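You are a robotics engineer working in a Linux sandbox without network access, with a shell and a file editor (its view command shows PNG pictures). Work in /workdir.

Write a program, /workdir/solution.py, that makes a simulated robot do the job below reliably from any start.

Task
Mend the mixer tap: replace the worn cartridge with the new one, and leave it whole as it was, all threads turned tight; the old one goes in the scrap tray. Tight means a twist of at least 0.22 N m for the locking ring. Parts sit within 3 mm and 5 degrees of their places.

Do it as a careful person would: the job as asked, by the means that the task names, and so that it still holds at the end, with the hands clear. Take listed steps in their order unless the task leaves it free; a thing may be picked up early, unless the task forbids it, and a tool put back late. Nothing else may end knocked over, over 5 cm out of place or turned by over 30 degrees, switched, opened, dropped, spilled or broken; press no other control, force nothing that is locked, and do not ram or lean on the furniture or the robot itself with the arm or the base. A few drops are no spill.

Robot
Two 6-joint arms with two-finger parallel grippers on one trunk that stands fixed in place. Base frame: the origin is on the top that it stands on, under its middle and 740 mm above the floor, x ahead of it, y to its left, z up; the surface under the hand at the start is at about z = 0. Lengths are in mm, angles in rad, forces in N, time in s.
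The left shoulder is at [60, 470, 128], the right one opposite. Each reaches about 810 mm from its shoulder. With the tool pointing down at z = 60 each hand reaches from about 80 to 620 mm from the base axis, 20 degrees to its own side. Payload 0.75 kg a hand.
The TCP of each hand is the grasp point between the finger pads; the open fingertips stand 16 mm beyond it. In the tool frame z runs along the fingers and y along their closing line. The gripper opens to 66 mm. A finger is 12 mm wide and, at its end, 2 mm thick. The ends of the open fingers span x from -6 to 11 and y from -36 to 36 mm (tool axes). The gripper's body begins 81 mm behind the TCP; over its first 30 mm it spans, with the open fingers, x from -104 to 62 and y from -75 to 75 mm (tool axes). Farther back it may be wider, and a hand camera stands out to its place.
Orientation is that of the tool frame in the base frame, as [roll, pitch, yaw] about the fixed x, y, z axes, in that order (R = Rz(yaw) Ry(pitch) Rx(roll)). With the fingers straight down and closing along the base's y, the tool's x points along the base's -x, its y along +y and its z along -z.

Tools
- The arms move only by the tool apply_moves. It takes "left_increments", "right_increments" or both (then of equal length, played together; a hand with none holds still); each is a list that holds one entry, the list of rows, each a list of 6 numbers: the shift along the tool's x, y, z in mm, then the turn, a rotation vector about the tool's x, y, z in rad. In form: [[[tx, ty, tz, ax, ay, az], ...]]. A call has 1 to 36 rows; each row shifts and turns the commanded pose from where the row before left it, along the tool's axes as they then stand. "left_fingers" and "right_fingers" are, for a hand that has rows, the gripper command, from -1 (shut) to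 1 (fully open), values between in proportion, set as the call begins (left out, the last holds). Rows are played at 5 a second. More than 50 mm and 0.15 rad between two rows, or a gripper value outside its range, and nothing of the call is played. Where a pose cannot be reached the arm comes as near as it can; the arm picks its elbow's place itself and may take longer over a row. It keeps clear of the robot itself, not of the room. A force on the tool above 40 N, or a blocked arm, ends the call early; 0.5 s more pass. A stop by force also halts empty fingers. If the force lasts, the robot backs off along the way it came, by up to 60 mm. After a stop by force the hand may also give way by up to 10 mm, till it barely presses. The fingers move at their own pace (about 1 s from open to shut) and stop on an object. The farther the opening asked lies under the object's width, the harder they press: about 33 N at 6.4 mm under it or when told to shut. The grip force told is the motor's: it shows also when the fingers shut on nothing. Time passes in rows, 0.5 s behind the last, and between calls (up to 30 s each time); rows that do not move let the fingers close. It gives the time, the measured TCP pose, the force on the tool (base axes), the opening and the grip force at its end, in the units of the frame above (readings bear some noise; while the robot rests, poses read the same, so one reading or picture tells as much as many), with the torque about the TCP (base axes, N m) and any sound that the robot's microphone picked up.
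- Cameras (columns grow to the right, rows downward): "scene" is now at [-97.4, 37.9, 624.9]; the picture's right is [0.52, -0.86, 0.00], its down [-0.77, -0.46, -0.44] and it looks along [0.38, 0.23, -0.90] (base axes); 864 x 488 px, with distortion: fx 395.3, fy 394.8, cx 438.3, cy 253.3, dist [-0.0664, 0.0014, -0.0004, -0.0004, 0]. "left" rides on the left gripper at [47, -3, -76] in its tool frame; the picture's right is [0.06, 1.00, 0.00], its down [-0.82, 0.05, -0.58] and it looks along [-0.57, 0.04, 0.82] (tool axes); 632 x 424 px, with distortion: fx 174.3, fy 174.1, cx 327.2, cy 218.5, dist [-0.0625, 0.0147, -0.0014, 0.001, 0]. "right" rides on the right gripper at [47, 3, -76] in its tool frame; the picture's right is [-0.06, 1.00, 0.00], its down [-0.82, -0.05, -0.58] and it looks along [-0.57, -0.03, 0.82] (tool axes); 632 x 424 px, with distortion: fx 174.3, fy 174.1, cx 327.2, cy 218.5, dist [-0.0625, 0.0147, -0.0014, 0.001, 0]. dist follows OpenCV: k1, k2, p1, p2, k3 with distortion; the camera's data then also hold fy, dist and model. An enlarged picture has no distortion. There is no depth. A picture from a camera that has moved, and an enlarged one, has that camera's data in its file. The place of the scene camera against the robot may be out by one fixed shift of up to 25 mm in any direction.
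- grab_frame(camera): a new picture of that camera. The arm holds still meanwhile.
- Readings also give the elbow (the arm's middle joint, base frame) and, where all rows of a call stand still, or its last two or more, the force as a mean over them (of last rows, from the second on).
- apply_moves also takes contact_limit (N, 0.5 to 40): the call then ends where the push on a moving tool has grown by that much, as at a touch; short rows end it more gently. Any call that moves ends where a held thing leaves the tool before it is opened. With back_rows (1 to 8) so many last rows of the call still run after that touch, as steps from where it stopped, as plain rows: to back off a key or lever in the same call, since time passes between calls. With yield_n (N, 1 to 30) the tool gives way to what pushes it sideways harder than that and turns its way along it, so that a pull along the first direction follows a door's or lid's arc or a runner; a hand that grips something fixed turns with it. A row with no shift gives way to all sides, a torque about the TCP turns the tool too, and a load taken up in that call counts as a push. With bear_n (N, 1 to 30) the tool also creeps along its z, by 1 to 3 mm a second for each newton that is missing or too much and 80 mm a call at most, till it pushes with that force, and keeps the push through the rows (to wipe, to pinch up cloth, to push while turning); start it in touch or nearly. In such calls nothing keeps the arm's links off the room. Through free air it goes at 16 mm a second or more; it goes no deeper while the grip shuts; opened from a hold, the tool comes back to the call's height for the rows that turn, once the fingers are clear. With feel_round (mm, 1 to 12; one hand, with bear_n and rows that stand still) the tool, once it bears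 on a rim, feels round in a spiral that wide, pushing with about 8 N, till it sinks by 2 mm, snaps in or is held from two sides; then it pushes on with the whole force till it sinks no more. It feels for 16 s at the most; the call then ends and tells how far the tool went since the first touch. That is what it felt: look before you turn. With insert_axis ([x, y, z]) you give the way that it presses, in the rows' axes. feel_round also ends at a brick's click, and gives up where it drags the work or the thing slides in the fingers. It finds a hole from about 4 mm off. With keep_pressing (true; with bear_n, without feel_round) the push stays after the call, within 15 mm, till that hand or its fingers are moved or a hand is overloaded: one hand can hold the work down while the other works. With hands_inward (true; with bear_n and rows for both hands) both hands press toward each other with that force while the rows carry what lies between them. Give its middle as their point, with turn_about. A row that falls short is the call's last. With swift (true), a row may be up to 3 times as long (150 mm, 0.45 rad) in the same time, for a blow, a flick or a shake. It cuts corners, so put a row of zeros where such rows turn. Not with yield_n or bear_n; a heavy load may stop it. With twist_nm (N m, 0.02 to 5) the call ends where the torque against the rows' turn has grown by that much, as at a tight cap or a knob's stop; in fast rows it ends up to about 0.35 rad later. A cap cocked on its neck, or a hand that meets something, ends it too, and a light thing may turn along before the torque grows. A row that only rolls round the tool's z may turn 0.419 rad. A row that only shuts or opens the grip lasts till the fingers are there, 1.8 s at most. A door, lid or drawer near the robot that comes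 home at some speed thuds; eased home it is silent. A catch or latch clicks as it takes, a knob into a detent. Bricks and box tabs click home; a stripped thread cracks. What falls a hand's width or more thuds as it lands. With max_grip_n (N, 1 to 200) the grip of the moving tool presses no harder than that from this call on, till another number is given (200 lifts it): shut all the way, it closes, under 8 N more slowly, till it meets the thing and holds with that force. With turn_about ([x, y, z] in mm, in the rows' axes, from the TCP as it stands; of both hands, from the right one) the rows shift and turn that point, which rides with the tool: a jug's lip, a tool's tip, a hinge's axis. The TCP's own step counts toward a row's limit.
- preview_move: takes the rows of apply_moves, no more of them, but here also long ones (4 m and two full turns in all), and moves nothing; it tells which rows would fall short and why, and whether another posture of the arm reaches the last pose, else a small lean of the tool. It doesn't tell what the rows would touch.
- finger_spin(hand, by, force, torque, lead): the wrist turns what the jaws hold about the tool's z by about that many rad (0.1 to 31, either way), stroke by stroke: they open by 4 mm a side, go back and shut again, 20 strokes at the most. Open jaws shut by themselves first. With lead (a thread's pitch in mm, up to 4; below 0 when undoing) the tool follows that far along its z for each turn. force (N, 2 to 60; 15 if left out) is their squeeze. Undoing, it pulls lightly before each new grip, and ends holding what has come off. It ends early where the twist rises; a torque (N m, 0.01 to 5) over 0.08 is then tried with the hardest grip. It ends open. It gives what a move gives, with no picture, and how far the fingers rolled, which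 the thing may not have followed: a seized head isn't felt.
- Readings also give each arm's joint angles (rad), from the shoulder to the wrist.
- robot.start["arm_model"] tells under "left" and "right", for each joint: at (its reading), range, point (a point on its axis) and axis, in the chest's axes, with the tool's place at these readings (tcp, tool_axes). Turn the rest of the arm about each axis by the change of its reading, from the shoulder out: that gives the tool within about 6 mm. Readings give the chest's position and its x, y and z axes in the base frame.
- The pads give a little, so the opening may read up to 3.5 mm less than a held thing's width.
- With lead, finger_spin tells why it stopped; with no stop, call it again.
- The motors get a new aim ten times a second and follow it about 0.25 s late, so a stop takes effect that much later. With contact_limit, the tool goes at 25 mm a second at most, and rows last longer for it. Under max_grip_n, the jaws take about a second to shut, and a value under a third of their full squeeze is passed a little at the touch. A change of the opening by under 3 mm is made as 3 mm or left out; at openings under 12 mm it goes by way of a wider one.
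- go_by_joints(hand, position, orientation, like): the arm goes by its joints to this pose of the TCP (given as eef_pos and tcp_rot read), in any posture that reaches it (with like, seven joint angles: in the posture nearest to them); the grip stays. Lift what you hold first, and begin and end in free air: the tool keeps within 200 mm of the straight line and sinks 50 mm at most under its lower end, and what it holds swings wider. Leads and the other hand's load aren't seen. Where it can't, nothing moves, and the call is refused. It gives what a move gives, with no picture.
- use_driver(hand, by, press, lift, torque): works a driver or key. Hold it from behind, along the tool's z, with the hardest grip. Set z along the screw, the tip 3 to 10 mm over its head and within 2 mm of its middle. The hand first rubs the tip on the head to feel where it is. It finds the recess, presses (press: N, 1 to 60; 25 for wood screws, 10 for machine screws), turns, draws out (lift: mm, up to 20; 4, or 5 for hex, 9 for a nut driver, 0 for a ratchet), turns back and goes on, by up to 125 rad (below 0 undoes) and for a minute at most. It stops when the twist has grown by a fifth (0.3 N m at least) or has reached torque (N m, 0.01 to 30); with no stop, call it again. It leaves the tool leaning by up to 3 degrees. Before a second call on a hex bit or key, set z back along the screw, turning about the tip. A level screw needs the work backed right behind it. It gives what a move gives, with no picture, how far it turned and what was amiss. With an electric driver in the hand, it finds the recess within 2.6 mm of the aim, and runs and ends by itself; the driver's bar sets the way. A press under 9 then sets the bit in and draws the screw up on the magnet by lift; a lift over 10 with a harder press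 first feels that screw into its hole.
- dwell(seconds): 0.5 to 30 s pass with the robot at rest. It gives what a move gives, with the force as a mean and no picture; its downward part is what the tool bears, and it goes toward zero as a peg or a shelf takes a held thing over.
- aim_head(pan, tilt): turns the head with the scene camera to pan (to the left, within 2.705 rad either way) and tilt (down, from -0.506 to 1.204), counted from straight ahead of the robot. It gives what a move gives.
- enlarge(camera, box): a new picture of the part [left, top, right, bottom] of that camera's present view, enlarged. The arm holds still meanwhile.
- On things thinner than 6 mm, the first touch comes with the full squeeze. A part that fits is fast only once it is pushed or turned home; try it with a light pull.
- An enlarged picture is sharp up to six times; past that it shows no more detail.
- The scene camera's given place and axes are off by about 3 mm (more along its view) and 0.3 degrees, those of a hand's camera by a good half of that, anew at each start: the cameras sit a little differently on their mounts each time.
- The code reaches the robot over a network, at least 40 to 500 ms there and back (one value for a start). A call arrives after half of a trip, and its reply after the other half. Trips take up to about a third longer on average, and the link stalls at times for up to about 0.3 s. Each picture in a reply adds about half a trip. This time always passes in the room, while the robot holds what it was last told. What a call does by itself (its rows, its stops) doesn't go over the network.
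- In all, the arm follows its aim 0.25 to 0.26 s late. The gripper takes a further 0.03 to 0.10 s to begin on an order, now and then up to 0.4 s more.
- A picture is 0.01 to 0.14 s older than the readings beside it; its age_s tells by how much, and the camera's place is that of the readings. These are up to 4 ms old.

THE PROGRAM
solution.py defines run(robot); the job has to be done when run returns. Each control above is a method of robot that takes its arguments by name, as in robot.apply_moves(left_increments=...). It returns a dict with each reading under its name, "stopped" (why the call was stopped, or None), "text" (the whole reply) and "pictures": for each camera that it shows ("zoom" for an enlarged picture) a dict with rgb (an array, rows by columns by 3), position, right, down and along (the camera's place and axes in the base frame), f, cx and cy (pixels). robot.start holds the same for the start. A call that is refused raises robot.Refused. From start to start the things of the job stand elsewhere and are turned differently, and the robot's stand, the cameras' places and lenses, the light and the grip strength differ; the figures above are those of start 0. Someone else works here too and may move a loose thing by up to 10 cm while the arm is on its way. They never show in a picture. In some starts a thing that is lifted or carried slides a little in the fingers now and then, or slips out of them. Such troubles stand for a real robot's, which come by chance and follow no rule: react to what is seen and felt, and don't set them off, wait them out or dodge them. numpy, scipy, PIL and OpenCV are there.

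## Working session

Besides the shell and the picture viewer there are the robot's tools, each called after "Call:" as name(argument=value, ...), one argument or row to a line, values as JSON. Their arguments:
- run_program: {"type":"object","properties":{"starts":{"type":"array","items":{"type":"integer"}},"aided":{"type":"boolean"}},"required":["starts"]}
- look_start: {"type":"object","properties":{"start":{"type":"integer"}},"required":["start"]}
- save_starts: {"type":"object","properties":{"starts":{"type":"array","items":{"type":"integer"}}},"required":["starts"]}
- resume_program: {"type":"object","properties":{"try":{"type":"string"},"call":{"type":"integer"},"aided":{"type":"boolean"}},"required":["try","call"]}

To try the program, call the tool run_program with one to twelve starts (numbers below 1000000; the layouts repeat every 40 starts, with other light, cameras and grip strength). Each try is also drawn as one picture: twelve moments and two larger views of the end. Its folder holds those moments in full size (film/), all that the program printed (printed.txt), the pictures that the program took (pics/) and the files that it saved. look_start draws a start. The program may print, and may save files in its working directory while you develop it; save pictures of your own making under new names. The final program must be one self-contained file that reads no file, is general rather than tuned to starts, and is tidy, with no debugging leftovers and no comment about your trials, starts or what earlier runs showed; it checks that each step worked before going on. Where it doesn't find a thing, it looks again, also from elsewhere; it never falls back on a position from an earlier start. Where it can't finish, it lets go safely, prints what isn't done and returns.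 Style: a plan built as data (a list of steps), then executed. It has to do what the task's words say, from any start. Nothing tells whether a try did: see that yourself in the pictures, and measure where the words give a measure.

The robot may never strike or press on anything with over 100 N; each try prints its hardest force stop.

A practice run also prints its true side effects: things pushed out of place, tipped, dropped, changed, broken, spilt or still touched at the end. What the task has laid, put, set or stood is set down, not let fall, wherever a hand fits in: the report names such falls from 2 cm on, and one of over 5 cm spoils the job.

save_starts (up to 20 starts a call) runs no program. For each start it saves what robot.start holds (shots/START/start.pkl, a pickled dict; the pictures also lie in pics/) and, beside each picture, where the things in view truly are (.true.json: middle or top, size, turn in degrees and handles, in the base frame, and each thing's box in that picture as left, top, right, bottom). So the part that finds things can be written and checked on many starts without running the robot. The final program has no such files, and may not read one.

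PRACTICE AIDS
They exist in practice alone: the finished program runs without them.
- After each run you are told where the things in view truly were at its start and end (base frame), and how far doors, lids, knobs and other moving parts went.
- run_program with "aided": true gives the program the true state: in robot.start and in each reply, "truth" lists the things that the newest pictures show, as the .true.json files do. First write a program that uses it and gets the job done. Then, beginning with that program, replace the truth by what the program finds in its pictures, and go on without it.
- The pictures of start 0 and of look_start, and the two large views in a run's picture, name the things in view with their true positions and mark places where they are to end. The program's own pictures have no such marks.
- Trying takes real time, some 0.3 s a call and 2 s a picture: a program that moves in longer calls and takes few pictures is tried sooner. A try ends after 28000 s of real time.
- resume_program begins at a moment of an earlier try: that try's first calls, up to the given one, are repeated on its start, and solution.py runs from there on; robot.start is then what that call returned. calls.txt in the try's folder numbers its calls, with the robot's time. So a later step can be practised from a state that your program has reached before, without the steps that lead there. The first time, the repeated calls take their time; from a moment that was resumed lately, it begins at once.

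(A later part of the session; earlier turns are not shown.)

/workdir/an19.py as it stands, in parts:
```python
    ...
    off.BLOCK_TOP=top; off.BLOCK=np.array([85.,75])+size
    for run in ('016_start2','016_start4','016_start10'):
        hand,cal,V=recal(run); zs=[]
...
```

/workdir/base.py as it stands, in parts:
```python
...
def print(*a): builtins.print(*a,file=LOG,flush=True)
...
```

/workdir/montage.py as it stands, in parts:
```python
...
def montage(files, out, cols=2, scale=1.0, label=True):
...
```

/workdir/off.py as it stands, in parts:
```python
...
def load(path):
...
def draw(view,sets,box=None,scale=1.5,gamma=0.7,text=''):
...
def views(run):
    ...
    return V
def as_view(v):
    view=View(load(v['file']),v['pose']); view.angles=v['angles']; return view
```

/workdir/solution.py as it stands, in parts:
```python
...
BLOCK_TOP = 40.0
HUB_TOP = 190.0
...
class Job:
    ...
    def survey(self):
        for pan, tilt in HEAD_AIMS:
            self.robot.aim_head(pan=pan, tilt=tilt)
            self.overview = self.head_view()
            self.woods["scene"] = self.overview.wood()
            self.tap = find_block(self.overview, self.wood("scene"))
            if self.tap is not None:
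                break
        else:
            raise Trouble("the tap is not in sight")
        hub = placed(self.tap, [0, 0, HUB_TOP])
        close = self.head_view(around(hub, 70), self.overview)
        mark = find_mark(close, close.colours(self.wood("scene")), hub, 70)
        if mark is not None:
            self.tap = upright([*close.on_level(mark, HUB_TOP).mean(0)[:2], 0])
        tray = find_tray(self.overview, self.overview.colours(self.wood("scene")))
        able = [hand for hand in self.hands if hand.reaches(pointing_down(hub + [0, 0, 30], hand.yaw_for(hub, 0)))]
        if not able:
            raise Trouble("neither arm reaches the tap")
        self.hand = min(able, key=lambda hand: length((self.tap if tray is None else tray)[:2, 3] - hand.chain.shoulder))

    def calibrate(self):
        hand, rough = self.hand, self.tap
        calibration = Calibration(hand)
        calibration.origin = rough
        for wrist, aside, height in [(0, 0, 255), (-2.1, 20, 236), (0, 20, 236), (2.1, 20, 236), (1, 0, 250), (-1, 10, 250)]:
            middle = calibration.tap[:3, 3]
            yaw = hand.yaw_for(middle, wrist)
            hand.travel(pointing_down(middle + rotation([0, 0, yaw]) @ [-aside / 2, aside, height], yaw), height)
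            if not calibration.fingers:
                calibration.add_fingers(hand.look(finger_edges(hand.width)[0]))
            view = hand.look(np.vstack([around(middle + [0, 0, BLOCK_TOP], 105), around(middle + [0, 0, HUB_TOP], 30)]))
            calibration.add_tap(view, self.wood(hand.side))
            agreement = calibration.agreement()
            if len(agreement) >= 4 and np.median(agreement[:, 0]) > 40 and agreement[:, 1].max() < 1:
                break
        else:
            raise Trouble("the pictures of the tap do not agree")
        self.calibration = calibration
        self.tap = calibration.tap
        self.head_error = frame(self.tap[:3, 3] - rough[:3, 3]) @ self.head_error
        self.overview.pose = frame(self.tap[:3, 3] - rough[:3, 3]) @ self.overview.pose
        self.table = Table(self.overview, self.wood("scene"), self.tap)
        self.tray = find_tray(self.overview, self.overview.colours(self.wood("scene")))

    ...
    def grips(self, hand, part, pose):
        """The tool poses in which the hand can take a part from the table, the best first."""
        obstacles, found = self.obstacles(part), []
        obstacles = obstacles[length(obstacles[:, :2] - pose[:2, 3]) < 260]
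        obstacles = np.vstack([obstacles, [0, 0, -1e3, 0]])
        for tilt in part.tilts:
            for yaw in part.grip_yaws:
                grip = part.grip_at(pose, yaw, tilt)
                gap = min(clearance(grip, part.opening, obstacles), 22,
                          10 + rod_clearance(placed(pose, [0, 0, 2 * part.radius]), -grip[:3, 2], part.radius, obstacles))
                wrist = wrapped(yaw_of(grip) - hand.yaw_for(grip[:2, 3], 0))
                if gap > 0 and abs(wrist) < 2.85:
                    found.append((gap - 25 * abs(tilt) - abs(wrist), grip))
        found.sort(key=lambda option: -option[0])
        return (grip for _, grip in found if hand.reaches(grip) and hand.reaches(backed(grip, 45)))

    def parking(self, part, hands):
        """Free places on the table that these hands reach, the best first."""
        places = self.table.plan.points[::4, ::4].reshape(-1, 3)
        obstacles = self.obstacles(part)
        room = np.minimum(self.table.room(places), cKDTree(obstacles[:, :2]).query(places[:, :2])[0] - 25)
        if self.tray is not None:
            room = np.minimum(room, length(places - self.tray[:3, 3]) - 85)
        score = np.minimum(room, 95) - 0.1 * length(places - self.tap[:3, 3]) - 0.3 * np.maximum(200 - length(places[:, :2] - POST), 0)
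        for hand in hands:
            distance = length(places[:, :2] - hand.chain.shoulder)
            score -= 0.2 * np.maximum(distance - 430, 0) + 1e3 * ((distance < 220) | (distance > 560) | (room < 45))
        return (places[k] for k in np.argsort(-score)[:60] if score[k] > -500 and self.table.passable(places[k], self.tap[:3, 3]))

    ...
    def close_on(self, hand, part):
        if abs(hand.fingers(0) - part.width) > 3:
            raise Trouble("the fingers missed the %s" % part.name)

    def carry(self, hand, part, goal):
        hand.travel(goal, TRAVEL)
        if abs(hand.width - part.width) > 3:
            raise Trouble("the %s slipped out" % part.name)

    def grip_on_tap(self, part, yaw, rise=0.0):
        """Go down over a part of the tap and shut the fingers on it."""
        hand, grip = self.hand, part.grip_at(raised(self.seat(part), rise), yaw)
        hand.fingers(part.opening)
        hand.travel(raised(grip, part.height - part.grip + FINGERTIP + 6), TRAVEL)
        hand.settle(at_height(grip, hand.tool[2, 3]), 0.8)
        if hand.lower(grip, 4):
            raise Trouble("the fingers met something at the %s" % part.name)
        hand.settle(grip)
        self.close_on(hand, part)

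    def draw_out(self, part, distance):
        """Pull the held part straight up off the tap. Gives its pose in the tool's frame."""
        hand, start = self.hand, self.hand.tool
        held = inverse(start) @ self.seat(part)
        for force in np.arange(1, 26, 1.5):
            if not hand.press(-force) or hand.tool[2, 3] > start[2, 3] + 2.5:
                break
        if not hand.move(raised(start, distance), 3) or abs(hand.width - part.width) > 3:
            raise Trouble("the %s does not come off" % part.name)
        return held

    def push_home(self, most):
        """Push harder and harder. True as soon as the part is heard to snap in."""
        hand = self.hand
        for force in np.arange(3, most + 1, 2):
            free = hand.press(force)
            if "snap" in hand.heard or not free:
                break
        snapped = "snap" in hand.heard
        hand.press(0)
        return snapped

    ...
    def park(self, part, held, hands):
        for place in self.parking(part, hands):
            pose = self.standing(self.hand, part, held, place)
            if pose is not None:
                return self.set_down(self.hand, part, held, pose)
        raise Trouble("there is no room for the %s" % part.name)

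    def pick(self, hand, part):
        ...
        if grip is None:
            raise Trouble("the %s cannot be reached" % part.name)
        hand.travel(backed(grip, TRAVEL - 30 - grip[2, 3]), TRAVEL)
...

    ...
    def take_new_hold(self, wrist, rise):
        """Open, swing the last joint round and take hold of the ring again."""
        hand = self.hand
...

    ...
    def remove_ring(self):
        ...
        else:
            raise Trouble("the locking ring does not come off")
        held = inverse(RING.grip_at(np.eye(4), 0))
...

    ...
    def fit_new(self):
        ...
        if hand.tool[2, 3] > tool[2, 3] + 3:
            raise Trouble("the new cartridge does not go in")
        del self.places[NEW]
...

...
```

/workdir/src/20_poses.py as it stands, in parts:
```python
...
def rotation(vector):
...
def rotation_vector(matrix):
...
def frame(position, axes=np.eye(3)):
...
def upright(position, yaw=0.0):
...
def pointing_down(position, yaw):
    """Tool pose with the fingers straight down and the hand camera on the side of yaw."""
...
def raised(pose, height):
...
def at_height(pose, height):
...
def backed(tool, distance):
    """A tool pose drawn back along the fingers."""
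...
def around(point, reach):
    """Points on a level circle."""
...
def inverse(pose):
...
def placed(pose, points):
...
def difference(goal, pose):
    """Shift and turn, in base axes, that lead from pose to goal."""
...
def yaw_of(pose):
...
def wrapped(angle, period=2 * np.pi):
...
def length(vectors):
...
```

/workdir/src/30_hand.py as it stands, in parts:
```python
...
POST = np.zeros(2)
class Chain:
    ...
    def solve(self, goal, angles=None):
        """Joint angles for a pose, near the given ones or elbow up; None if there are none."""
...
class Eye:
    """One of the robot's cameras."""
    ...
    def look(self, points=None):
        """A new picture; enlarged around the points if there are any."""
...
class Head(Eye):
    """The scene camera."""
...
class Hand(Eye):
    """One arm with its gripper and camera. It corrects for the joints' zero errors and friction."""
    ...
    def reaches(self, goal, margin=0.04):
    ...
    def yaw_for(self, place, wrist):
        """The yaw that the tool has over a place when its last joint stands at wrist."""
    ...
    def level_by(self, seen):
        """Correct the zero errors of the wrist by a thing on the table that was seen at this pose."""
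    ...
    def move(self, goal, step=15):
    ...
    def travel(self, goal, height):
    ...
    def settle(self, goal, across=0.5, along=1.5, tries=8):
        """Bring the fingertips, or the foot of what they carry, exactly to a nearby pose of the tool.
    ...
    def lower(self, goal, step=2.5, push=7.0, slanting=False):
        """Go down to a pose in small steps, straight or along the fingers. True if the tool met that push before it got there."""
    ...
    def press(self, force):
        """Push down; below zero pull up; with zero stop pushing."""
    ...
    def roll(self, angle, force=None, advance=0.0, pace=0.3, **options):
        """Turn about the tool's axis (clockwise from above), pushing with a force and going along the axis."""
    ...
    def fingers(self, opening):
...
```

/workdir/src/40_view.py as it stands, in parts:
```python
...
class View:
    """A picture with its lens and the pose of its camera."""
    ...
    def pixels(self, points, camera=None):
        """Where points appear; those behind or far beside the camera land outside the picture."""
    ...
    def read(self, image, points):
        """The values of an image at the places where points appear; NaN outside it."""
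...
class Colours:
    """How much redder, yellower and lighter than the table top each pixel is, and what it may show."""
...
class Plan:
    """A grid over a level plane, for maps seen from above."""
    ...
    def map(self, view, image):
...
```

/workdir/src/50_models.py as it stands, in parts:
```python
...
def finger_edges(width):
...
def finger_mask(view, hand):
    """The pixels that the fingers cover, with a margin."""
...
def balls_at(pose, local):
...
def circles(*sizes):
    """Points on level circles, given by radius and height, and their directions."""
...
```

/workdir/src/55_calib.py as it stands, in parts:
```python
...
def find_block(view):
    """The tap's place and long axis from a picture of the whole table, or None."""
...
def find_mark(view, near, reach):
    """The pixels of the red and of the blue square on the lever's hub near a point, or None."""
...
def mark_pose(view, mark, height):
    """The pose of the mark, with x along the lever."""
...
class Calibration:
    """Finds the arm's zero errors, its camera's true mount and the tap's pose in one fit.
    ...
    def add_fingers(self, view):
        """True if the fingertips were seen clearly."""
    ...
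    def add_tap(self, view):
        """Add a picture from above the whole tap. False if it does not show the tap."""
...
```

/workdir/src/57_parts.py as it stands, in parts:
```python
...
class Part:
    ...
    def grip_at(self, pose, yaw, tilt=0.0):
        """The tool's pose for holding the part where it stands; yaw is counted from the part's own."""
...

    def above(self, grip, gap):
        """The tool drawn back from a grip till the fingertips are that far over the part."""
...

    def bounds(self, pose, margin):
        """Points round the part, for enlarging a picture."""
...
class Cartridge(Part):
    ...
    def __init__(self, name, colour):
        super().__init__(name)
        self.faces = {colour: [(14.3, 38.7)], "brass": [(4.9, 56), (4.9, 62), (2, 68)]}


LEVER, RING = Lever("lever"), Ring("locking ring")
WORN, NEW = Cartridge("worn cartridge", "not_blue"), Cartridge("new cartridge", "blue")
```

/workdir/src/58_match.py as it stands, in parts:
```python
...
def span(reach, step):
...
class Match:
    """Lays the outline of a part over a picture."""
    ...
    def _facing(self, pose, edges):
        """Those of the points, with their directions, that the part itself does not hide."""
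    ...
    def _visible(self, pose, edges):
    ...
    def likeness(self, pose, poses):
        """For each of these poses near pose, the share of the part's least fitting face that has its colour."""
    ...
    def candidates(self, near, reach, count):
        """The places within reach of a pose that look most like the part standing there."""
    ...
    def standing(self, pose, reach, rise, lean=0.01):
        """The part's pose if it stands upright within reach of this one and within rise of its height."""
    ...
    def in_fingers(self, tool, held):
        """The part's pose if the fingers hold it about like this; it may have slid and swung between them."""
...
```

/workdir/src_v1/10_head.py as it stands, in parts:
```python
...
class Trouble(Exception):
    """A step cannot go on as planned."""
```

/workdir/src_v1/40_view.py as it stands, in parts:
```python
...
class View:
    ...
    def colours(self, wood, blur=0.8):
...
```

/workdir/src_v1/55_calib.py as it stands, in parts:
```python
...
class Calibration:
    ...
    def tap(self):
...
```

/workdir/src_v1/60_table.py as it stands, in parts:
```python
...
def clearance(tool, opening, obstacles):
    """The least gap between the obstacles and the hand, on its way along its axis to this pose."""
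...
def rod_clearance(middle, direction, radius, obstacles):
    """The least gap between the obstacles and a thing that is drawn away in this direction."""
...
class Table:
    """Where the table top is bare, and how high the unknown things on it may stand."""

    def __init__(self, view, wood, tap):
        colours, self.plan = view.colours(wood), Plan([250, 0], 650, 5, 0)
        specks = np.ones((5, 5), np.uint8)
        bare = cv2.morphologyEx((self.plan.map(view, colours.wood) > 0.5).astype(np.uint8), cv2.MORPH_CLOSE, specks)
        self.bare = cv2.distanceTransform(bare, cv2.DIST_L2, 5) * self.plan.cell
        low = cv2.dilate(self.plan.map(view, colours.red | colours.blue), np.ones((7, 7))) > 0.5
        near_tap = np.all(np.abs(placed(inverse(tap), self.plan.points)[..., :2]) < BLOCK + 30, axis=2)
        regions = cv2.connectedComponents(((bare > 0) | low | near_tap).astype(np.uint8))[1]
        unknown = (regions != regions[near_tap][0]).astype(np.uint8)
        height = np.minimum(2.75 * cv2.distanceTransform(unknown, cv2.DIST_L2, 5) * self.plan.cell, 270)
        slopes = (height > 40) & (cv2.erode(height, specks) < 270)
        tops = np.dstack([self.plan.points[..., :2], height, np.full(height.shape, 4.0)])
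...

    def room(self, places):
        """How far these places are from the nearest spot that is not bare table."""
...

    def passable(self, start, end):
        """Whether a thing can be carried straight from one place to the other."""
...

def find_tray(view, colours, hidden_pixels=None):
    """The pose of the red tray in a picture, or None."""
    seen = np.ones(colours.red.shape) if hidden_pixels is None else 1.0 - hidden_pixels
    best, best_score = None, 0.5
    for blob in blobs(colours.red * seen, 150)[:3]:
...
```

```bash
cd /workdir && python3 - <<'E'
def edit(path, *pairs):
    s=open(path).read()
    for a,b in pairs:
        assert s.count(a)==1,(path,a,s.count(a)); s=s.replace(a,b)
    open(path,'w').write(s)
edit('src/60_table.py',
('''    def __init__(self, view, wood, tap):
        colours, self.plan = view.colours(wood), Plan([250, 0], 650, 5, 0)
        specks = np.ones((5, 5), np.uint8)
        bare = cv2.morphologyEx((self.plan.map(view, colours.wood) > 0.5).astype(np.uint8), cv2.MORPH_CLOSE, specks)
        self.bare = cv2.distanceTransform(bare, cv2.DIST_L2, 5) * self.plan.cell
        low = cv2.dilate(self.plan.map(view, colours.red | colours.blue), np.ones((7, 7))) > 0.5
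''','''    def __init__(self, view, tap):
        self.plan = Plan([250, 0], 650, 5, 0)
        self.update(view)
        low = cv2.dilate(self.plan.map(view, view.colours.red | view.colours.blue), np.ones((7, 7))) > 0.5
'''),
("((bare > 0) | low","((self.bare > 0) | low"),
("cv2.erode(height, specks)","cv2.erode(height, np.ones((5, 5)))"),
('''    def room(self, places):''','''    def update(self, view):
        bare = (self.plan.map(view, view.colours.wood) > 0.5).astype(np.uint8)
        self.bare = cv2.distanceTransform(cv2.morphologyEx(bare, cv2.MORPH_CLOSE, np.ones((5, 5))), cv2.DIST_L2, 5) * self.plan.cell

    def room(self, places):'''),
('def find_tray(view, colours, hidden_pixels=None):','def find_tray(view):'),
('''    seen = np.ones(colours.red.shape) if hidden_pixels is None else 1.0 - hidden_pixels
    best,''','''    colours, seen = view.colours, 1.0 - view.covered
    best,'''))
E
cat > src/70_job.py <<'E'
# ---------------------------------------------------------------- the job

TRAVEL = 232.0                      # height of the tool between places
PITCH = 2.0                         # of the ring's thread
THREAD = 6 * np.pi                  # the turn from the start of the thread to its seat
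STROKE = 2.7                        # the last joint turns this far to either side on the ring
TIGHT = 0.48                        # N m as read: 0.22, the wrist's own friction and a margin
HEAD_AIMS = [(0.1, 1.12), (0.6, 1.0), (-0.5, 1.0)]


class Job:
    def __init__(self, robot):
        self.head = Head(robot)
        self.hands = [Hand(robot, side) for side in ("left", "right")]
        self.hand = None            # the one that works at the tap
        self.tap = self.table = self.tray = None
        self.places = {}            # where the parts that are off the tap were last seen

    def seat(self, part):
        return raised(self.tap, part.seat)

    # -- looking

    def spot(self, eye, part, near, reach):
        """The pose of a part that stands within reach of a place, as one camera sees it from where it is; or None."""
        rough = eye is not self.hand
        whole = eye.look() if reach > 150 else eye.look(part.bounds(near, reach))
        for guess in Match(whole, part).candidates(near, reach, 3):
            pose = Match(eye.look(part.bounds(guess, 25)), part).standing(guess, 8, 24 if rough else 9, 0.05 if rough else 0.01)
            if pose is not None:
                return pose
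        return None

    def on_tap(self, part):
        """The pose of a part on the tap, seen from the hand above it, in the frame of its seat; or None."""
        seat = self.seat(part)
        pose = Match(self.hand.look(part.bounds(seat, 14)), part).standing(raised(seat, 3), 3, 9)
        return None if pose is None else inverse(seat) @ pose

    def check_hold(self, hand):
        """Measure how the part lies in the fingers now."""
        part = hand.part
        for margin in (12, 30):
            pose = Match(hand.look(part.bounds(hand.tool @ hand.held, margin)), part).in_fingers(hand.tool, hand.held)
            if pose is not None:
                hand.held = inverse(hand.tool) @ pose
                return True
        return False

    def find_tray(self, eye):
        tray = find_tray(eye.look())
        self.tray = self.tray if tray is None else tray
        return tray is not None

    def lookouts(self, hand, part):
        """Poses of the hand from which a part may be seen, each with a place and a reach to search."""
        if part in self.places:
            near = self.places[part]
            for grip in list(self.grips(hand, part, near))[:1]:
                yield backed(grip, TRAVEL - 20 - grip[2, 3]), near, 125
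        seen = self.spot(self.head, part, upright(self.tap[:3, 3]), 450)
        places = [pose[:3, 3] for pose in (seen, self.places.get(part)) if pose is not None]
        for place in places + [self.tap[:3, 3], *around(self.tap[:3, 3], 200)[::2]]:
            for wrist in (0, 2.1, -2.1):
                tool = pointing_down([*place[:2], TRAVEL], hand.yaw_for(place, wrist))
                if hand.reaches(raised(tool, -60)) and clearance(tool, 66, self.table.fixed) > 10:
                    yield tool, upright([*place[:2], 0]), 220

    def search(self, hand, part):
        for tool, near, reach in self.lookouts(hand, part):
            hand.travel(tool, TRAVEL)
            pose = self.spot(hand, part, at_height(near, 0), reach)
            if pose is not None:
                self.places[part] = pose if hand is self.hand else hand.level_by(pose)
                return
        raise Trouble("the %s is not to be found" % part.name)

    # -- choosing

    def obstacles(self, but):
        loose = [balls_at(pose, part.balls) for part, pose in self.places.items() if part is not but]
        return np.vstack([self.table.fixed, *loose])

    def grips(self, hand, part, pose):
        """The tool poses in which the hand can take a part from the table, the best first."""
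        obstacles, found = self.obstacles(part), []
        obstacles = obstacles[length(obstacles[:, :2] - pose[:2, 3]) < 260]
        obstacles = np.vstack([obstacles, [0, 0, -1e3, 0]])
        for tilt in part.tilts:
            for yaw in part.grip_yaws:
                grip = part.grip_at(pose, yaw, tilt)
                gap = min(clearance(grip, part.opening, obstacles), 22,
                          10 + rod_clearance(placed(pose, [0, 0, 2 * part.radius]), -grip[:3, 2], part.radius, obstacles))
                wrist = wrapped(yaw_of(grip) - hand.yaw_for(grip[:2, 3], 0))
                if gap > 0 and abs(wrist) < 2.85:
                    found.append((gap - 25 * abs(tilt) - abs(wrist) - 6 * part.blindness(yaw), grip))
        found.sort(key=lambda option: -option[0])
        return (grip for _, grip in found if hand.reaches(grip) and hand.reaches(backed(grip, 45)))

    def parking(self, part, hands):
        """Free places on the table that these hands reach, the best first."""
        self.table.update(self.head.look())
        places = self.table.plan.points[::4, ::4].reshape(-1, 3)
        room = np.minimum(self.table.room(places), cKDTree(self.obstacles(part)[:, :2]).query(places[:, :2])[0] - 25)
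        score = np.minimum(room, 95) - 0.1 * length(places - self.tap[:3, 3]) - 0.3 * np.maximum(200 - length(places[:, :2] - POST), 0)
        for hand in hands:
            distance = length(places[:, :2] - hand.chain.shoulder)
            score -= 0.2 * np.maximum(distance - 430, 0) + 1e3 * ((distance < 220) | (distance > 560) | (room < 45))
        return (places[k] for k in np.argsort(-score)[:60] if score[k] > -500 and self.table.passable(places[k], self.tap[:3, 3]))

    def in_tray(self):
        """Places on the tray's floor, from its middle outward."""
        return placed(self.tray, sorted(([x, y, 0] for x in span(30, 15) for y in span(12, 12)), key=length))

    def stance(self, hand, places):
        """The best pose for standing the carried part at the first of these places that has room for it."""
        part, obstacles = hand.part, self.obstacles(hand.part)
        nearest = cKDTree(obstacles[:, :2])
        for place in places:
            found = []
            for wrist in np.arange(-2.4, 2.5, 0.4):
                pose = upright(place, hand.yaw_for(place, wrist) - yaw_of(inverse(hand.held)))
                tool, own = pose @ inverse(hand.held), balls_at(pose, part.balls)
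                gap = min(clearance(tool, part.opening, obstacles), rod_clearance(place, [0, 0, 1], part.radius, obstacles) + 4, 40)
                if place[2] == 0:
                    gap = min(gap, (self.table.room(own) - own[:, 3]).min(), (nearest.query(own[:, :2])[0] - own[:, 3] - 25).min())
                if gap > 8 and hand.reaches(tool):
                    found.append((gap - 2 * abs(wrist - hand.angles[5]) - abs(wrist), pose))
            if found:
                return max(found, key=lambda option: option[0])[1]
        return None

    def ring_yaw(self, wrist):
        """The tool's yaw against the tap when the last joint stands at wrist."""
        return self.hand.yaw_for(self.tap[:2, 3], wrist) - yaw_of(self.tap)

    # -- handling

    def close_on(self, hand, part):
        if abs(hand.fingers(0) - part.width) > 3:
            raise Trouble("the fingers missed the %s" % part.name)

    def let_go(self, hand, part):
        hand.fingers(part.opening)
        hand.part = None
        hand.move(part.above(hand.tool, 12), 6)

    def carry(self, hand, pose, height=TRAVEL):
        """Take the carried part to a pose, and see there how it lies in the fingers."""
        hand.travel(pose @ inverse(hand.held), height)
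        if hand.width < 4:
            raise Trouble("the %s slipped out" % hand.part.name)
        return self.check_hold(hand)

    def set_down(self, hand, pose):
        part = hand.part
        self.carry(hand, raised(pose, 30))
        hand.move(raised(pose, 12) @ inverse(hand.held), 6)
        hand.settle(raised(pose, 10) @ inverse(hand.held), 1.5, 3)
        if not hand.lower(raised(pose, -12) @ inverse(hand.held), 2) or (hand.tool @ hand.held)[2, 3] > pose[2, 3] + 8:
            raise Trouble("the %s did not come down on its foot" % part.name)
        hand.press(0)
        self.places[part] = upright([*(hand.tool @ hand.held)[:2, 3], pose[2, 3]], yaw_of(hand.tool @ hand.held))
        self.let_go(hand, part)

    def put_aside(self, hand, hands):
        pose = self.stance(hand, self.parking(hand.part, hands))
        if pose is None:
            raise Trouble("there is no room for the %s" % hand.part.name)
        self.set_down(hand, pose)

    def pick(self, hand, part):
        """Find a part on the table and lift it."""
        hand.fingers(part.opening)
        self.search(hand, part)
        pose = self.places[part]
        grip = next(self.grips(hand, part, pose), None)
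        if grip is None:
            raise Trouble("the %s cannot be reached" % part.name)
        high = backed(grip, TRAVEL - 20 - grip[2, 3])
        hand.travel(high, 0 if length(difference(high, hand.tool)[:2]) < 20 else TRAVEL)
        hand.move(part.above(grip, 16))
        seen = Match(hand.look(part.bounds(pose, 18)), part).standing(pose, 9, 6, 0.01 if hand is self.hand else 0.03)
        if seen is None:
            raise Trouble("the %s is no longer there" % part.name)
        grip = frame(seen[:3, 3] - pose[:3, 3]) @ grip
        if part is LEVER:
            grip = seen @ inverse(pose) @ frame(pose[:3, 3] - seen[:3, 3]) @ grip
        self.places[part] = seen
        hand.settle(part.above(grip, 10), 0.8)
        if hand.lower(grip, 4, slanting=True):
            raise Trouble("the fingers met something at the %s" % part.name)
        hand.settle(grip, along=1.2)
        self.close_on(hand, part)
        hand.part, hand.held = part, inverse(hand.tool) @ seen
        hand.move(backed(hand.tool, 8), 3)
        hand.move(backed(hand.tool, 30 if abs(grip[2, 2]) > 0.995 else 110))
        self.check_hold(hand)

    def grip_on_tap(self, part, yaws):
        """Go down over a part of the tap and shut the fingers on it. Gives the part's height over its seat."""
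        hand = self.hand
        grip = part.grip_at(self.seat(part), min(yaws, key=lambda yaw: abs(wrapped(yaw - self.ring_yaw(0)))))
        hand.fingers(part.opening)
        hand.travel(part.above(grip, 10), TRAVEL)
        seen = self.on_tap(part)
        if seen is None and part in self.places:
            return None
        rise = 0.0 if seen is None else seen[2, 3]
        grip = raised(grip, rise)
        hand.settle(part.above(grip, 6), 0.8)
        if hand.lower(grip, 4):
            raise Trouble("the fingers met something at the %s" % part.name)
        hand.settle(grip, along=1.2)
        self.close_on(hand, part)
        self.places.pop(part, None)
        return rise

    def take_new_hold(self, wrist, rise):
        """Open, swing the last joint round and take hold of the ring again."""
        hand = self.hand
        hand.press(0)
        hand.fingers(RING.opening)
        hand.roll(hand.angles[5] - wrist, pace=0.41)
        hand.settle(RING.grip_at(raised(self.seat(RING), rise), self.ring_yaw(wrist)), 1.0, 2.0)
        self.close_on(hand, RING)

    def lift_off(self, part, rise, clear):
        """Lift the part, which is loose and in the fingers, clear of the tap."""
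        hand, pose = self.hand, raised(self.seat(part), rise)
        hand.part, hand.held = part, inverse(hand.tool) @ pose
        self.places[part] = at_height(pose, 0)
        if not hand.move(raised(hand.tool, clear - rise), 3) or hand.width < 4:
            raise Trouble("the %s did not come along" % part.name)
        self.check_hold(hand)

    def bring_over(self, part, yaws, gap):
        """Fetch a part and hold it exactly above its seat. Gives the tool's pose for the seated part."""
        hand = self.hand
        if hand.part is not part:
            self.pick(hand, part)
        if part is RING:
            yaws = [self.ring_yaw(STROKE) - yaw_of(inverse(hand.held))]
        seats = [self.seat(part) @ upright([0, 0, 0], yaw) for yaw in yaws]
        seats = [seat for seat in seats if all(hand.reaches(raised(seat, z) @ inverse(hand.held)) for z in (0, gap))]
        if not seats:
            raise Trouble("the %s cannot be brought to its seat in this grip" % part.name)
        seat = min(seats, key=lambda seat: abs(hand.true.solve(seat @ inverse(hand.held))[5]))
        if not self.carry(hand, raised(seat, gap + 6)):
            raise Trouble("it cannot be seen how the %s lies in the fingers" % part.name)
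        hand.settle(raised(seat, gap) @ inverse(hand.held), 0.4)
        return seat @ inverse(hand.held)

    def push(self, most):
        """Push harder and harder. True as soon as the part is heard to snap in."""
        hand = self.hand
        for force in np.arange(3, most + 1, 2):
            free = hand.press(force)
            if "snap" in hand.heard or not free:
                break
        snapped = "snap" in hand.heard
        hand.press(0)
        return snapped

    def tighten(self, rise):
        """Turn the ring, which stands that far over its seat, down till the twist is there."""
        hand, left, steps = self.hand, rise / PITCH * 2 * np.pi, 0
        while -hand.twist < TIGHT:
            if hand.angles[5] < 0.1 - STROKE or length((hand.tool - self.tap)[:2, 3]) > 3.5:
                self.take_new_hold(STROKE, max(left, 0) * PITCH / (2 * np.pi))
            free = -hand.twist < 0.2
            turn = min(np.clip(left - 1.8, 0.15, 0.9) if free else 0.03, hand.angles[5] + STROKE)
            before = hand.angles[5]
            hand.roll(turn, 3, free * PITCH * turn / (2 * np.pi), twist_nm=0.6)
            left, steps = left - (before - hand.angles[5]), steps + 1
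            if steps > 150:
                raise Trouble("the locking ring does not get tight")
        hand.press(0)

    def withdraw(self, hand):
        hand.travel(hand.home, TRAVEL + 10)

    def free_hands(self):
        """After trouble: put down what is carried, open the fingers and lift the hands."""
        for hand in self.hands:
            if hand.part is not None and hand.width < 4:
                self.places[hand.part], hand.part = upright([*hand.tool[:2, 3], 0]), None
            if hand.part is not None:
                hand.move(backed(hand.tool, np.clip(TRAVEL - 15 - hand.tool[2, 3], 0, 60)), 4)
                self.put_aside(hand, [hand])
            if hand.tool[2, 3] < TRAVEL - 30:
                hand.press(0)
                hand.fingers(min(hand.width + 20, 66))
                hand.move(backed(hand.tool, TRAVEL - 20 - hand.tool[2, 3]), 8)
            if self.hand not in (None, hand) and length(difference(hand.home, hand.tool)[:3]) > 50:
                self.withdraw(hand)

    # -- the steps of the plan

    def find_tap(self):
        for aim in HEAD_AIMS:
            self.overview = self.head.aim(*aim)
            self.tap = find_block(self.overview)
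            if self.tap is not None:
                break
        else:
            raise Trouble("the tap is not in sight")
        hub = placed(self.tap, [0, 0, HUB_TOP])
        close = self.head.look(around(hub, 70))
        mark = find_mark(close, hub, 70)
        if mark is not None:
            self.tap = at_height(mark_pose(close, mark, HUB_TOP), 0)
        able = [hand for hand in self.hands if hand.reaches(pointing_down(hub + [0, 0, 30], hand.yaw_for(hub, 0)))]
        if not able:
            raise Trouble("neither arm reaches the tap")
        self.find_tray(self.head)
        self.hand = min(able, key=lambda hand: length((self.tap if self.tray is None else self.tray)[:2, 3] - hand.chain.shoulder))

    def calibrate(self):
        hand, calibration = self.hand, Calibration(self.hand)
        calibration.origin = self.tap
        for wrist, aside, height in [(0, 0, 255), (-2.1, 20, 236), (0, 20, 236), (2.1, 20, 236), (1, 0, 250), (-1, 10, 250)]:
            middle = calibration.tap[:3, 3]
            yaw = hand.yaw_for(middle, wrist)
            hand.travel(pointing_down(middle + rotation([0, 0, yaw]) @ [-aside / 2, aside, height], yaw), height)
            if not calibration.fingers:
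                calibration.add_fingers(hand.look(finger_edges(hand.width)[0]))
            calibration.add_tap(hand.look(np.vstack([around(middle + [0, 0, BLOCK_TOP], 105), around(middle + [0, 0, HUB_TOP], 30)])))
            agreement = calibration.agreement()
            if len(agreement) >= 4 and np.median(agreement[:, 0]) > 40 and agreement[:, 1].max() < 1:
                break
        else:
            raise Trouble("the pictures of the tap do not agree")
        self.head.shift = calibration.tap[:3, 3] - self.tap[:3, 3]
        self.overview.pose = frame(self.head.shift) @ self.overview.pose
        self.tap = calibration.tap
        self.table = Table(self.overview, self.tap)

    def find_new(self):
        pose = self.spot(self.hand, NEW, self.tap, 260)
        if pose is None:
            self.search(self.hand, NEW)
        else:
            self.places[NEW] = pose

    def pull_off(self, part, clear):
        hand = self.hand
        rise = self.grip_on_tap(part, [0, np.pi])
        if rise is None:
            return
        level = hand.tool[2, 3]
        for force in np.arange(1, 26, 1.5):
            if not hand.press(-force) or hand.tool[2, 3] > level + 2.5:
                break
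        else:
            raise Trouble("the %s does not come off" % part.name)
        self.lift_off(part, rise + hand.tool[2, 3] - level, clear)

    def unscrew_ring(self):
        hand = self.hand
        rise = self.grip_on_tap(RING, [self.ring_yaw(-STROKE)])
        if rise is None:
            return
        for _ in range(8):
            turn = 2 * STROKE / 3
            for _ in range(3):
                hand.roll(-turn, -1, -PITCH * turn / (2 * np.pi))
            rise, level = min(rise + PITCH * STROKE / np.pi, PITCH * THREAD / (2 * np.pi)), hand.tool[2, 3]
            hand.press(-3)
            hand.press(-4)
            if hand.tool[2, 3] > level + 3.5:
                return self.lift_off(RING, hand.tool[2, 3] - RING.grip - RING.seat, 60)
            self.take_new_hold(-STROKE, rise)
        raise Trouble("the locking ring does not come off")

    def put_part_aside(self, part):
        if self.hand.part is part:
            self.put_aside(self.hand, [self.hand])

    def scrap_worn(self):
        if not any(self.find_tray(self.head) or self.head.aim(*aim) is None for aim in HEAD_AIMS) and self.tray is None:
            raise Trouble("the scrap tray is not in sight")
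        hand = self.hand
        if hand.part is not WORN:
            self.pick(hand, WORN)
        if self.stance(hand, self.in_tray()) is None:
            self.put_aside(hand, self.hands)
            self.withdraw(hand)
            hand = next(other for other in self.hands if other is not hand)
            Calibration(hand).add_fingers(hand.look(finger_edges(hand.width)[0]))
            self.pick(hand, WORN)
        for _ in range(3):
            pose = self.stance(hand, self.in_tray())
            if pose is None:
                raise Trouble("the scrap tray cannot be reached")
            self.carry(hand, at_height(pose, TRAVEL - 10 - WORN.grip))
            if (self.find_tray(hand) or self.find_tray(self.head)) and length((self.tray - pose)[:2, 3]) < 60:
                break
        pose = self.stance(hand, self.in_tray())
        if pose is None:
            raise Trouble("the scrap tray cannot be reached")
        self.set_down(hand, pose)
        if hand is not self.hand:
            self.withdraw(hand)

    def fit_new(self):
        hand = self.hand
        tool = self.bring_over(NEW, [0, np.pi], 38)
        hand.lower(raised(tool, 1), 2, 10)
        self.push(11)
        if hand.tool[2, 3] > tool[2, 3] + 3:
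            raise Trouble("the new cartridge does not go in")
        del self.places[NEW]
        self.let_go(hand, NEW)
        seen = self.on_tap(NEW)

    def fit_ring(self):
        hand = self.hand
        if RING in self.places:
            tool = self.bring_over(RING, None, 55)
            hand.lower(tool, 2.5, 6)
            if hand.tool[2, 3] > tool[2, 3] + 10:
                raise Trouble("the locking ring does not go over the cartridge")
            del self.places[RING]
            hand.part, rise = None, PITCH * THREAD / (2 * np.pi)
        else:
            rise = self.grip_on_tap(RING, [self.ring_yaw(STROKE)]) - 1
        self.tighten(rise)
        self.let_go(hand, RING)
        seen = self.on_tap(RING)

    def fit_lever(self):
        hand = self.hand
        tool = self.bring_over(LEVER, [0], 30)
        hand.lower(raised(tool, 2), 2.5, 10)
        if not self.push(30):
            raise Trouble("the lever does not snap on")
        del self.places[LEVER]
        self.let_go(hand, LEVER)
        seen = self.on_tap(LEVER)

    def finish(self):
        self.withdraw(self.hand)


E
cat > src/80_plan.py <<'E'
PLAN = [
    ("find the tap", Job.find_tap),
    ("measure the arm against the tap", Job.calibrate),
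    ("find the new cartridge", Job.find_new),
    ("pull the lever off", Job.pull_off, LEVER, 34),
    ("put the lever aside", Job.put_part_aside, LEVER),
    ("unscrew the locking ring", Job.unscrew_ring),
    ("put the locking ring aside", Job.put_part_aside, RING),
    ("pull the worn cartridge out", Job.pull_off, WORN, 44),
    ("put the worn cartridge in the scrap tray", Job.scrap_worn),
    ("put the new cartridge in", Job.fit_new),
    ("screw the locking ring tight", Job.fit_ring),
    ("push the lever on", Job.fit_lever),
    ("take the hands away", Job.finish),
]
ATTEMPTS = 3


def attempt(robot, action, *arguments):
    """Do an action. False, with the reason printed, if it ran into trouble."""
    try:
        action(*arguments)
        return True
    except (Trouble, robot.Refused) as trouble:
        print("Trouble: %s." % trouble)
        return False


def run(robot):
    job = Job(robot)
    for number, (_, step, *arguments) in enumerate(PLAN):
        for _ in range(ATTEMPTS):
            if attempt(robot, step, job, *arguments):
                break
            attempt(robot, job.free_hands)
        else:
            print("Not done: %s." % "; ".join(name for name, *_ in PLAN[number:]))
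            return
    print("The tap is mended.")
E
python3 - <<'E'
p='/workdir/src/57_parts.py'; s=open(p).read()
s=s.replace('''    def above(self, grip''','''    def blindness(self, yaw):
        """From 0 to 1, how badly the hand camera sees which way the part is turned in such a grip."""
        return 0.0

    def above(self, grip''')
s=s.replace('''(4.9, 62), (2, 68)]}
''','''(4.9, 62), (2, 68)]}

    def blindness(self, yaw):
        return np.cos(yaw) ** 2
''')
open(p,'w').write(s)
E
cat > dev_tail.py <<'E'


# ================= development harness (not part of the final program)
import pickle as _pickle, sys as _sys, time as _time, traceback as _tb
np.set_printoptions(precision=2, suppress=True, linewidth=200)
_log = open('log.txt', 'w'); _G = {'n': 0, 'truth': {}, 'clock': 0, 'views': [], 'job': None, 'matches': []}
def log(*a): print(*a, file=_log, flush=True)
def _who(skip=2):
    names = []; f = _sys._getframe(skip)
    while f and f.f_code.co_name not in ('run', '_run', '<module>', 'attempt'):
        names.append(f.f_code.co_name); f = f.f_back
    return '/'.join(n for n in names[::-1] if not n.startswith('_') and not n.startswith('<'))
class _Rec:
    def __init__(s, robot):
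        s._r = robot; s.start = robot.start; s.Refused = robot.Refused; s.f = open('rec.pkl', 'wb'); s.keep('start', {}, robot.start, '')
    def keep(s, name, kw, r, who):
        d = {k: v for k, v in r.items() if k != 'pictures'}
        d['pictures'] = {c: {k: v for k, v in p.items() if k != 'rgb'} for c, p in r.get('pictures', {}).items()}
        _pickle.dump((name, kw, d, who), s.f); s.f.flush(); _G['clock'] = r.get('clock', _G['clock']); _G['reply'] = r
        if r.get('truth') and name not in ('apply_moves',):
            tr = r['truth']; lists = [tr] if isinstance(tr, list) else [v['things'] if isinstance(v, dict) else v for v in tr.values()]
            for L in lists:
                for t in L:
                    if isinstance(t, dict) and 'centre' in t: _G['truth'][t['name']] = t
    def __getattr__(s, name):
        def call(**kw):
            r = getattr(s._r, name)(**kw); _G['n'] += 1; s.keep(name, kw, r, _who())
            if name == 'preview_move' and 'every row is in reach' not in r['text']: log('   preview:', r['text'][:300])
            return r
        return call
_play0 = Hand._play
def _play(self, rows, **options):
    ok = _play0(self, rows, **options); t = self.tool; job = _G['job']; p = t[:3, 3]
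    if job.tap is not None and length(p[:2] - job.tap[:2, 3]) < 40: p = placed(inverse(job.tap), p)
    log('%4d %6.1f %s %-44s p%7.1f%7.1f%7.1f tilt%4.1f q6%5.2f F%5.1f%5.1f%6.1f tw%5.2f w%5.1f %s %s' % (_G['n'], _G['clock'], self.side[0], _who()[-44:], *p, np.degrees(np.arccos(min(1, -t[2, 2]))), self.angles[5], *self.force, self.twist, self.width, self.stopped or '', self.heard[:90]))
    return ok
Hand._play = _play
_look0 = Eye.look
def _look(self, points=None):
    view = _look0(self, points); job = _G['job']; hand = self if isinstance(self, Hand) else None; view.n = _G['n']
    _G['views'].append(dict(n=_G['n'], who=_who(2), pose=view.pose, angles=view.angles, tool=hand and hand.tool, width=hand and hand.width, mount=hand and hand.mount, side=self.side, truth=dict(_G['truth']), tap=job.tap, wood=self.wood, places={p.name: v for p, v in job.places.items()}, held=hand and hand.held))
    _pickle.dump(_G['views'], open('views.pkl', 'wb')); log('%4d        picture %s %s' % (_G['n'], self.side, _who(2)))
    return view
Eye.look = _look
def _wrap(name):
    f0 = getattr(Match, name)
    def _f(self, *a):
        t = _time.process_time(); self.share = 0; pose = f0(self, *a); guess = a[0] if name == 'standing' else a[0] @ a[1]
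        _G['matches'].append(dict(n=self.view.n, kind=name, part=self.part.name, args=a, pose=pose, share=self.share, who=_who(2))); _pickle.dump(_G['matches'], open('matches.pkl', 'wb'))
        text = 'none'
        if pose is not None:
            d = inverse(guess) @ pose; text = 'at %s off %s turn %s' % (pose[:3, 3].round(1), d[:3, 3].round(1), np.degrees(rotation_vector(d)).round(1))
            if _who(2).endswith('on_tap'): d = inverse(_G['job'].seat(self.part)) @ pose; text = 'seat %s turn %s' % (d[:3, 3].round(1), np.degrees(rotation_vector(d)).round(1))
            if name == 'in_fingers': text += ' held %s' % (inverse(a[0]) @ pose)[:3, 3].round(1)
        log('%4d        MATCH %s %s share %.2f %s (%.1f s)' % (self.view.n, _who(2), self.part.name, self.share, text, _time.process_time() - t))
        return pose
    setattr(Match, name, _f)
_wrap('standing'); _wrap('in_fingers')
_init0 = Job.__init__
def _init(self, robot): _G['job'] = self; _init0(self, robot)
Job.__init__ = _init
_ag0 = Calibration.agreement
def _ag(c):
    a = _ag0(c)
    if len(a) >= 4: log('CAL dq', np.degrees(c.values[:5]), 'mount', c.values[5:8], np.degrees(c.values[8:11]), 'lift %.1f' % c.values[14], 'tap', c.tap[:2, 3], '%.1f' % np.degrees(yaw_of(c.tap)), 'agree', a.T.ravel())
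    return a
Calibration.agreement = _ag
_tray0 = Job.find_tray
def _tray(self, eye):
    ok = _tray0(self, eye); log('TRAY', eye.side, ok, None if self.tray is None else (self.tray[:2, 3], round(np.degrees(yaw_of(self.tray))))); return ok
Job.find_tray = _tray
_ti0 = Trouble.__init__
def _ti(self, *a): _ti0(self, *a); log('%4d        TROUBLE %s: %s' % (_G['n'], _who(2), a[0]))
Trouble.__init__ = _ti
_run0 = run
def run(robot):
    t = _time.time()
    try: _run0(_Rec(robot))
    except Exception: log(_tb.format_exc()); print(_tb.format_exc()[-600:])
    print('calls', _G['n'], 'clock', _G['clock'], 'real %.0f' % (_time.time() - t))
E
./build.sh dev_tail.py
cat > an21.py <<'E'
from off import *
import time
from an19 import recal
E
sed -i 's/^def as_view(v):/def as_view_old(v):/' off.py; cat >> off.py <<'E'
class _H: pass
def as_view(v):
    view=View(load(v['file']),v['pose']); view.angles=v['angles']; wood=v['wood'] if 'wood' in v else v['woods'][v['side']]
    view.colours=Colours(view.rgb,wood); view.n=v['n']
    if v['side']!='scene':
        h=_H(); h.width=v['width']; h.mount=v['mount']; view.covered=finger_mask(view,h)
    return view
def overlay(view,part,pose,size=400,text=''):
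    m=Match(view,part); uv=[view.pixels(placed(pose,m._visible(pose,e)[0])) for e in (part.circles,part.lines)]; c=view.pixels(part.bounds(pose,8)); lo=np.clip(c.min(0)-15,0,view.size-20).astype(int); hi=np.clip(c.max(0)+15,lo+20,view.size).astype(int)
    return draw(view,uv,(*lo,*hi),size/(hi-lo).max(),text=text)
PARTS={p.name:p for p in (LEVER,RING,WORN,NEW)}
E
cat > an21.py <<'E'
from off import *
import time
out=[]
for run in ('016_start2','016_start4','016_start10'):
    V=views(run)
    for v in V[7:]:
        w=v['who']; part=LEVER if 'lever' in w else RING if 'ring/' in w.replace('bring','') else WORN if 'worn' in w else NEW
        if not w or 'tray' in w: continue
        view=as_view(v); m=Match(view,part); m.share=0; t=time.time()
        if v['extra'] is not None: guess=v['tool']@v['extra']; pose=m.in_fingers(v['tool'],v['extra'])
        elif 'zoom' in v['file']: guess=v['places'][part.name]; pose=m.standing(guess,9,9)
        else:
            guess=v['places'][part.name]; print(run,w,[(c-guess)[:2,3] for c in m.candidates(guess,220,3)],'%.1f'%(time.time()-t)); continue
        print(run,w,'%.2f'%m.share,None if pose is None else ((inverse(guess)@pose)[:3,3],np.degrees(rotation_vector(inverse(guess)@pose)),m.likeness(pose,pose[None])),'%.1f'%(time.time()-t))
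        if part in(WORN,) or pose is None: out.append(overlay(view,part,guess if pose is None else pose))
montage(out[:8],'v/a.png',4)
E
python3 an21.py
```

```text
1677 solution.py
016_start2 remove_lever/in_hand 0.57 None 0.6
016_start2 remove_ring/in_hand 0.92 (array([ 1.39, -0.06,  3.49]), array([ 0.25, -0.94, -0.06]), array([0.62], dtype=float32)) 0.9
016_start2 scrap_worn/in_hand 0.42 None 0.5
016_start2 fit_new/pick/sight [array([0., 0.]), array([-219.4 , -106.89]), array([  87.2 , -106.89])] 0.8
016_start2 fit_new/pick/sight 0.88 (array([-1.86, -1.1 ,  2.23]), array([-0.04, -0.03,  0.49]), array([0.44], dtype=float32)) 0.2
016_start2 fit_new/pick/sight 0.96 (array([-2.73, -0.53,  2.53]), array([-0.08,  0.05,  0.34]), array([0.56], dtype=float32)) 0.2
016_start2 fit_new/in_hand 0.90 (array([ 0.26, -0.05,  2.74]), array([-0.09,  0.07,  0.14]), array([0.36], dtype=float32)) 0.4
016_start2 fit_new/bring_over/in_hand 0.90 (array([-1.08, -1.02,  0.8 ]), array([-0.32,  0.34,  0.22]), array([0.44], dtype=float32)) 0.4
016_start2 fit_ring/pick/sight [array([ 0.  , -3.16]), array([ 3.16, 22.09]), array([ 34.71, -22.09])] 0.8
016_start2 fit_ring/pick/sight 0.72 (array([ 0.56, -2.11,  2.69]), array([-0.11,  0.07, -2.65]), array([0.92], dtype=float32)) 0.2
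016_start2 fit_ring/pick/sight 0.87 (array([ 0.52, -0.66,  3.32]), array([-0.37,  0.17, -0.11]), array([0.9], dtype=float32)) 0.4
016_start2 fit_ring/in_hand 0.81 (array([ 0.17, -0.06,  3.38]), array([-0.13,  0.3 ,  0.03]), array([0.67], dtype=float32)) 1.1
016_start2 fit_ring/bring_over/in_hand 0.81 (array([-0.41,  0.96,  3.5 ]), array([-0.08,  0.33, -0.02]), array([0.53], dtype=float32)) 1.0Traceback (most recent call last):
  File "/workdir/an21.py", line 11, in <module>
    elif 'zoom' in v['file']: guess=v['places'][part.name]; pose=m.standing(guess,9,9)
                                    ~~~~~~~~~~~^^^^^^^^^^^
KeyError: 'new cartridge'
```

```bash
cd /workdir && python3 - <<'E'
s=open('an21.py').read()
s=s.replace("part=LEVER if 'lever' in w else RING if 'ring/' in w.replace('bring','') else WORN if 'worn' in w else NEW","part=LEVER if 'lever' in w else RING if '_ring' in w else WORN if 'worn' in w else NEW\n        if 'places' in v and NEW.name not in v['places'] and part is NEW: continue")
s=s.replace("m.likeness(pose,pose[None])","{c:np.nan_to_num(view.read(getattr(view.colours,c),placed(pose,m._facing(pose,circles(*z))[0]))).mean().round(2) for c,z in part.faces.items()}")
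s=s.replace("if part in(WORN,) or pose is None","if part in(WORN,LEVER) or pose is None")
open('an21.py','w').write(s)
E
python3 an21.py
```

```text
016_start2 remove_lever/in_hand 0.57 None 0.5
016_start2 remove_ring/in_hand 0.92 (array([ 1.39, -0.06,  3.49]), array([ 0.25, -0.94, -0.06]), {'brass': np.float32(0.61)}) 1.0
016_start2 scrap_worn/in_hand 0.42 None 0.8
016_start2 fit_new/pick/sight [array([0., 0.]), array([-219.4 , -106.89]), array([  87.2 , -106.89])] 1.6
016_start2 fit_new/pick/sight 0.88 (array([-1.86, -1.1 ,  2.23]), array([-0.04, -0.03,  0.49]), {'blue': np.float32(0.89), 'brass': np.float32(0.44)}) 0.5
016_start2 fit_new/pick/sight 0.96 (array([-2.73, -0.53,  2.53]), array([-0.08,  0.05,  0.34]), {'blue': np.float32(0.96), 'brass': np.float32(0.54)}) 0.5
016_start2 fit_new/in_hand 0.90 (array([ 0.26, -0.05,  2.74]), array([-0.09,  0.07,  0.14]), {'blue': np.float32(0.42), 'brass': np.float32(0.33)}) 0.9
016_start2 fit_new/bring_over/in_hand 0.90 (array([-1.08, -1.02,  0.8 ]), array([-0.32,  0.34,  0.22]), {'blue': np.float32(0.42), 'brass': np.float32(0.69)}) 0.9
016_start2 fit_ring/pick/sight [array([ 0.  , -3.16]), array([ 3.16, 22.09]), array([ 34.71, -22.09])] 1.8
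016_start2 fit_ring/pick/sight 0.72 (array([ 0.56, -2.11,  2.69]), array([-0.11,  0.07, -2.65]), {'brass': np.float32(0.93)}) 0.2
016_start2 fit_ring/pick/sight 0.87 (array([ 0.52, -0.66,  3.32]), array([-0.37,  0.17, -0.11]), {'brass': np.float32(0.86)}) 0.3
016_start2 fit_ring/in_hand 0.81 (array([ 0.17, -0.06,  3.38]), array([-0.13,  0.3 ,  0.03]), {'brass': np.float32(0.69)}) 1.0
016_start2 fit_ring/bring_over/in_hand 0.81 (array([-0.41,  0.96,  3.5 ]), array([-0.08,  0.33, -0.02]), {'brass': np.float32(0.57)}) 0.9
016_start4 remove_lever/in_hand 0.50 None 0.4
016_start4 remove_ring/in_hand 0.85 (array([ 1.22, -0.06,  4.82]), array([ 0.33, -0.86, -0.03]), {'brass': np.float32(0.6)}) 1.0
016_start4 scrap_worn/in_hand 0.39 None 0.8
016_start4 fit_new/pick/sight [array([0., 0.]), array([-142.09,  107.99]), array([ 190.4 , -218.82])] 1.4
016_start4 fit_new/pick/sight 0.91 (array([ 0.19, -0.43,  3.44]), array([-0.1 , -0.03, -0.97]), {'blue': np.float32(0.87), 'brass': np.float32(0.45)}) 0.5
016_start4 fit_new/pick/sight 0.92 (array([ 0.09, -0.26,  4.05]), array([ 0.02,  0.14, -0.53]), {'blue': np.float32(0.95), 'brass': np.float32(0.69)}) 0.5
016_start4 fit_new/in_hand 0.82 (array([-0.59, -0.89,  4.95]), array([-0.45, -0.  ,  0.44]), {'blue': np.float32(0.49), 'brass': np.float32(0.76)}) 0.7
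016_start4 fit_new/bring_over/in_hand 0.92 (array([ 0.1 , -0.44,  4.03]), array([-0.31, -0.14,  0.58]), {'blue': np.float32(0.49), 'brass': np.float32(0.79)}) 0.7
016_start4 fit_ring/pick/sight [array([0., 0.]), array([208.5 ,  -9.34]), array([149.37, -31.12])] 1.3
016_start4 fit_ring/pick/sight 0.93 (array([0.2 , 0.17, 1.56]), array([ 0.03, -0.1 , -0.  ]), {'brass': np.float32(0.61)}) 0.2
016_start4 fit_ring/pick/sight 0.88 (array([-0.62, -0.79,  3.21]), array([-0.47,  0.01, -0.04]), {'brass': np.float32(0.67)}) 0.2
016_start4 fit_ring/in_hand 0.95 (array([-0.26, -1.12,  4.21]), array([-0.42, -0.13,  0.04]), {'brass': np.float32(0.59)}) 0.4
016_start4 fit_ring/bring_over/in_hand 0.85 (array([-0.46, -0.93,  3.67]), array([-0.43,  0.12,  0.01]), {'brass': np.float32(0.56)}) 0.4
016_start10 remove_lever/in_hand 0.35 None 0.2
016_start10 remove_ring/in_hand 0.92 (array([1.14, 0.14, 1.37]), array([ 0.01, -0.91, -0.07]), {'brass': np.float32(0.62)}) 0.9
016_start10 scrap_worn/in_hand 0.87 (array([0.28, 0.26, 4.26]), array([-0.12, -0.31,  7.85]), {'not_blue': np.float32(1.0), 'brass': np.float32(0.74)}) 0.7
016_start10 fit_new/pick/sight [array([0., 0.]), array([ 78.29, 170.56]), array([114.64, 204.12])] 1.4
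016_start10 fit_new/pick/sight 0.90 (array([ 1.39, -0.68,  2.02]), array([0.  , 0.18, 0.97]), {'blue': np.float32(0.94), 'brass': np.float32(0.7)}) 0.6
016_start10 fit_new/pick/sight 0.92 (array([ 1.02, -0.51,  2.61]), array([-0.05, -0.09,  1.04]), {'blue': np.float32(0.96), 'brass': np.float32(0.81)}) 0.6
```

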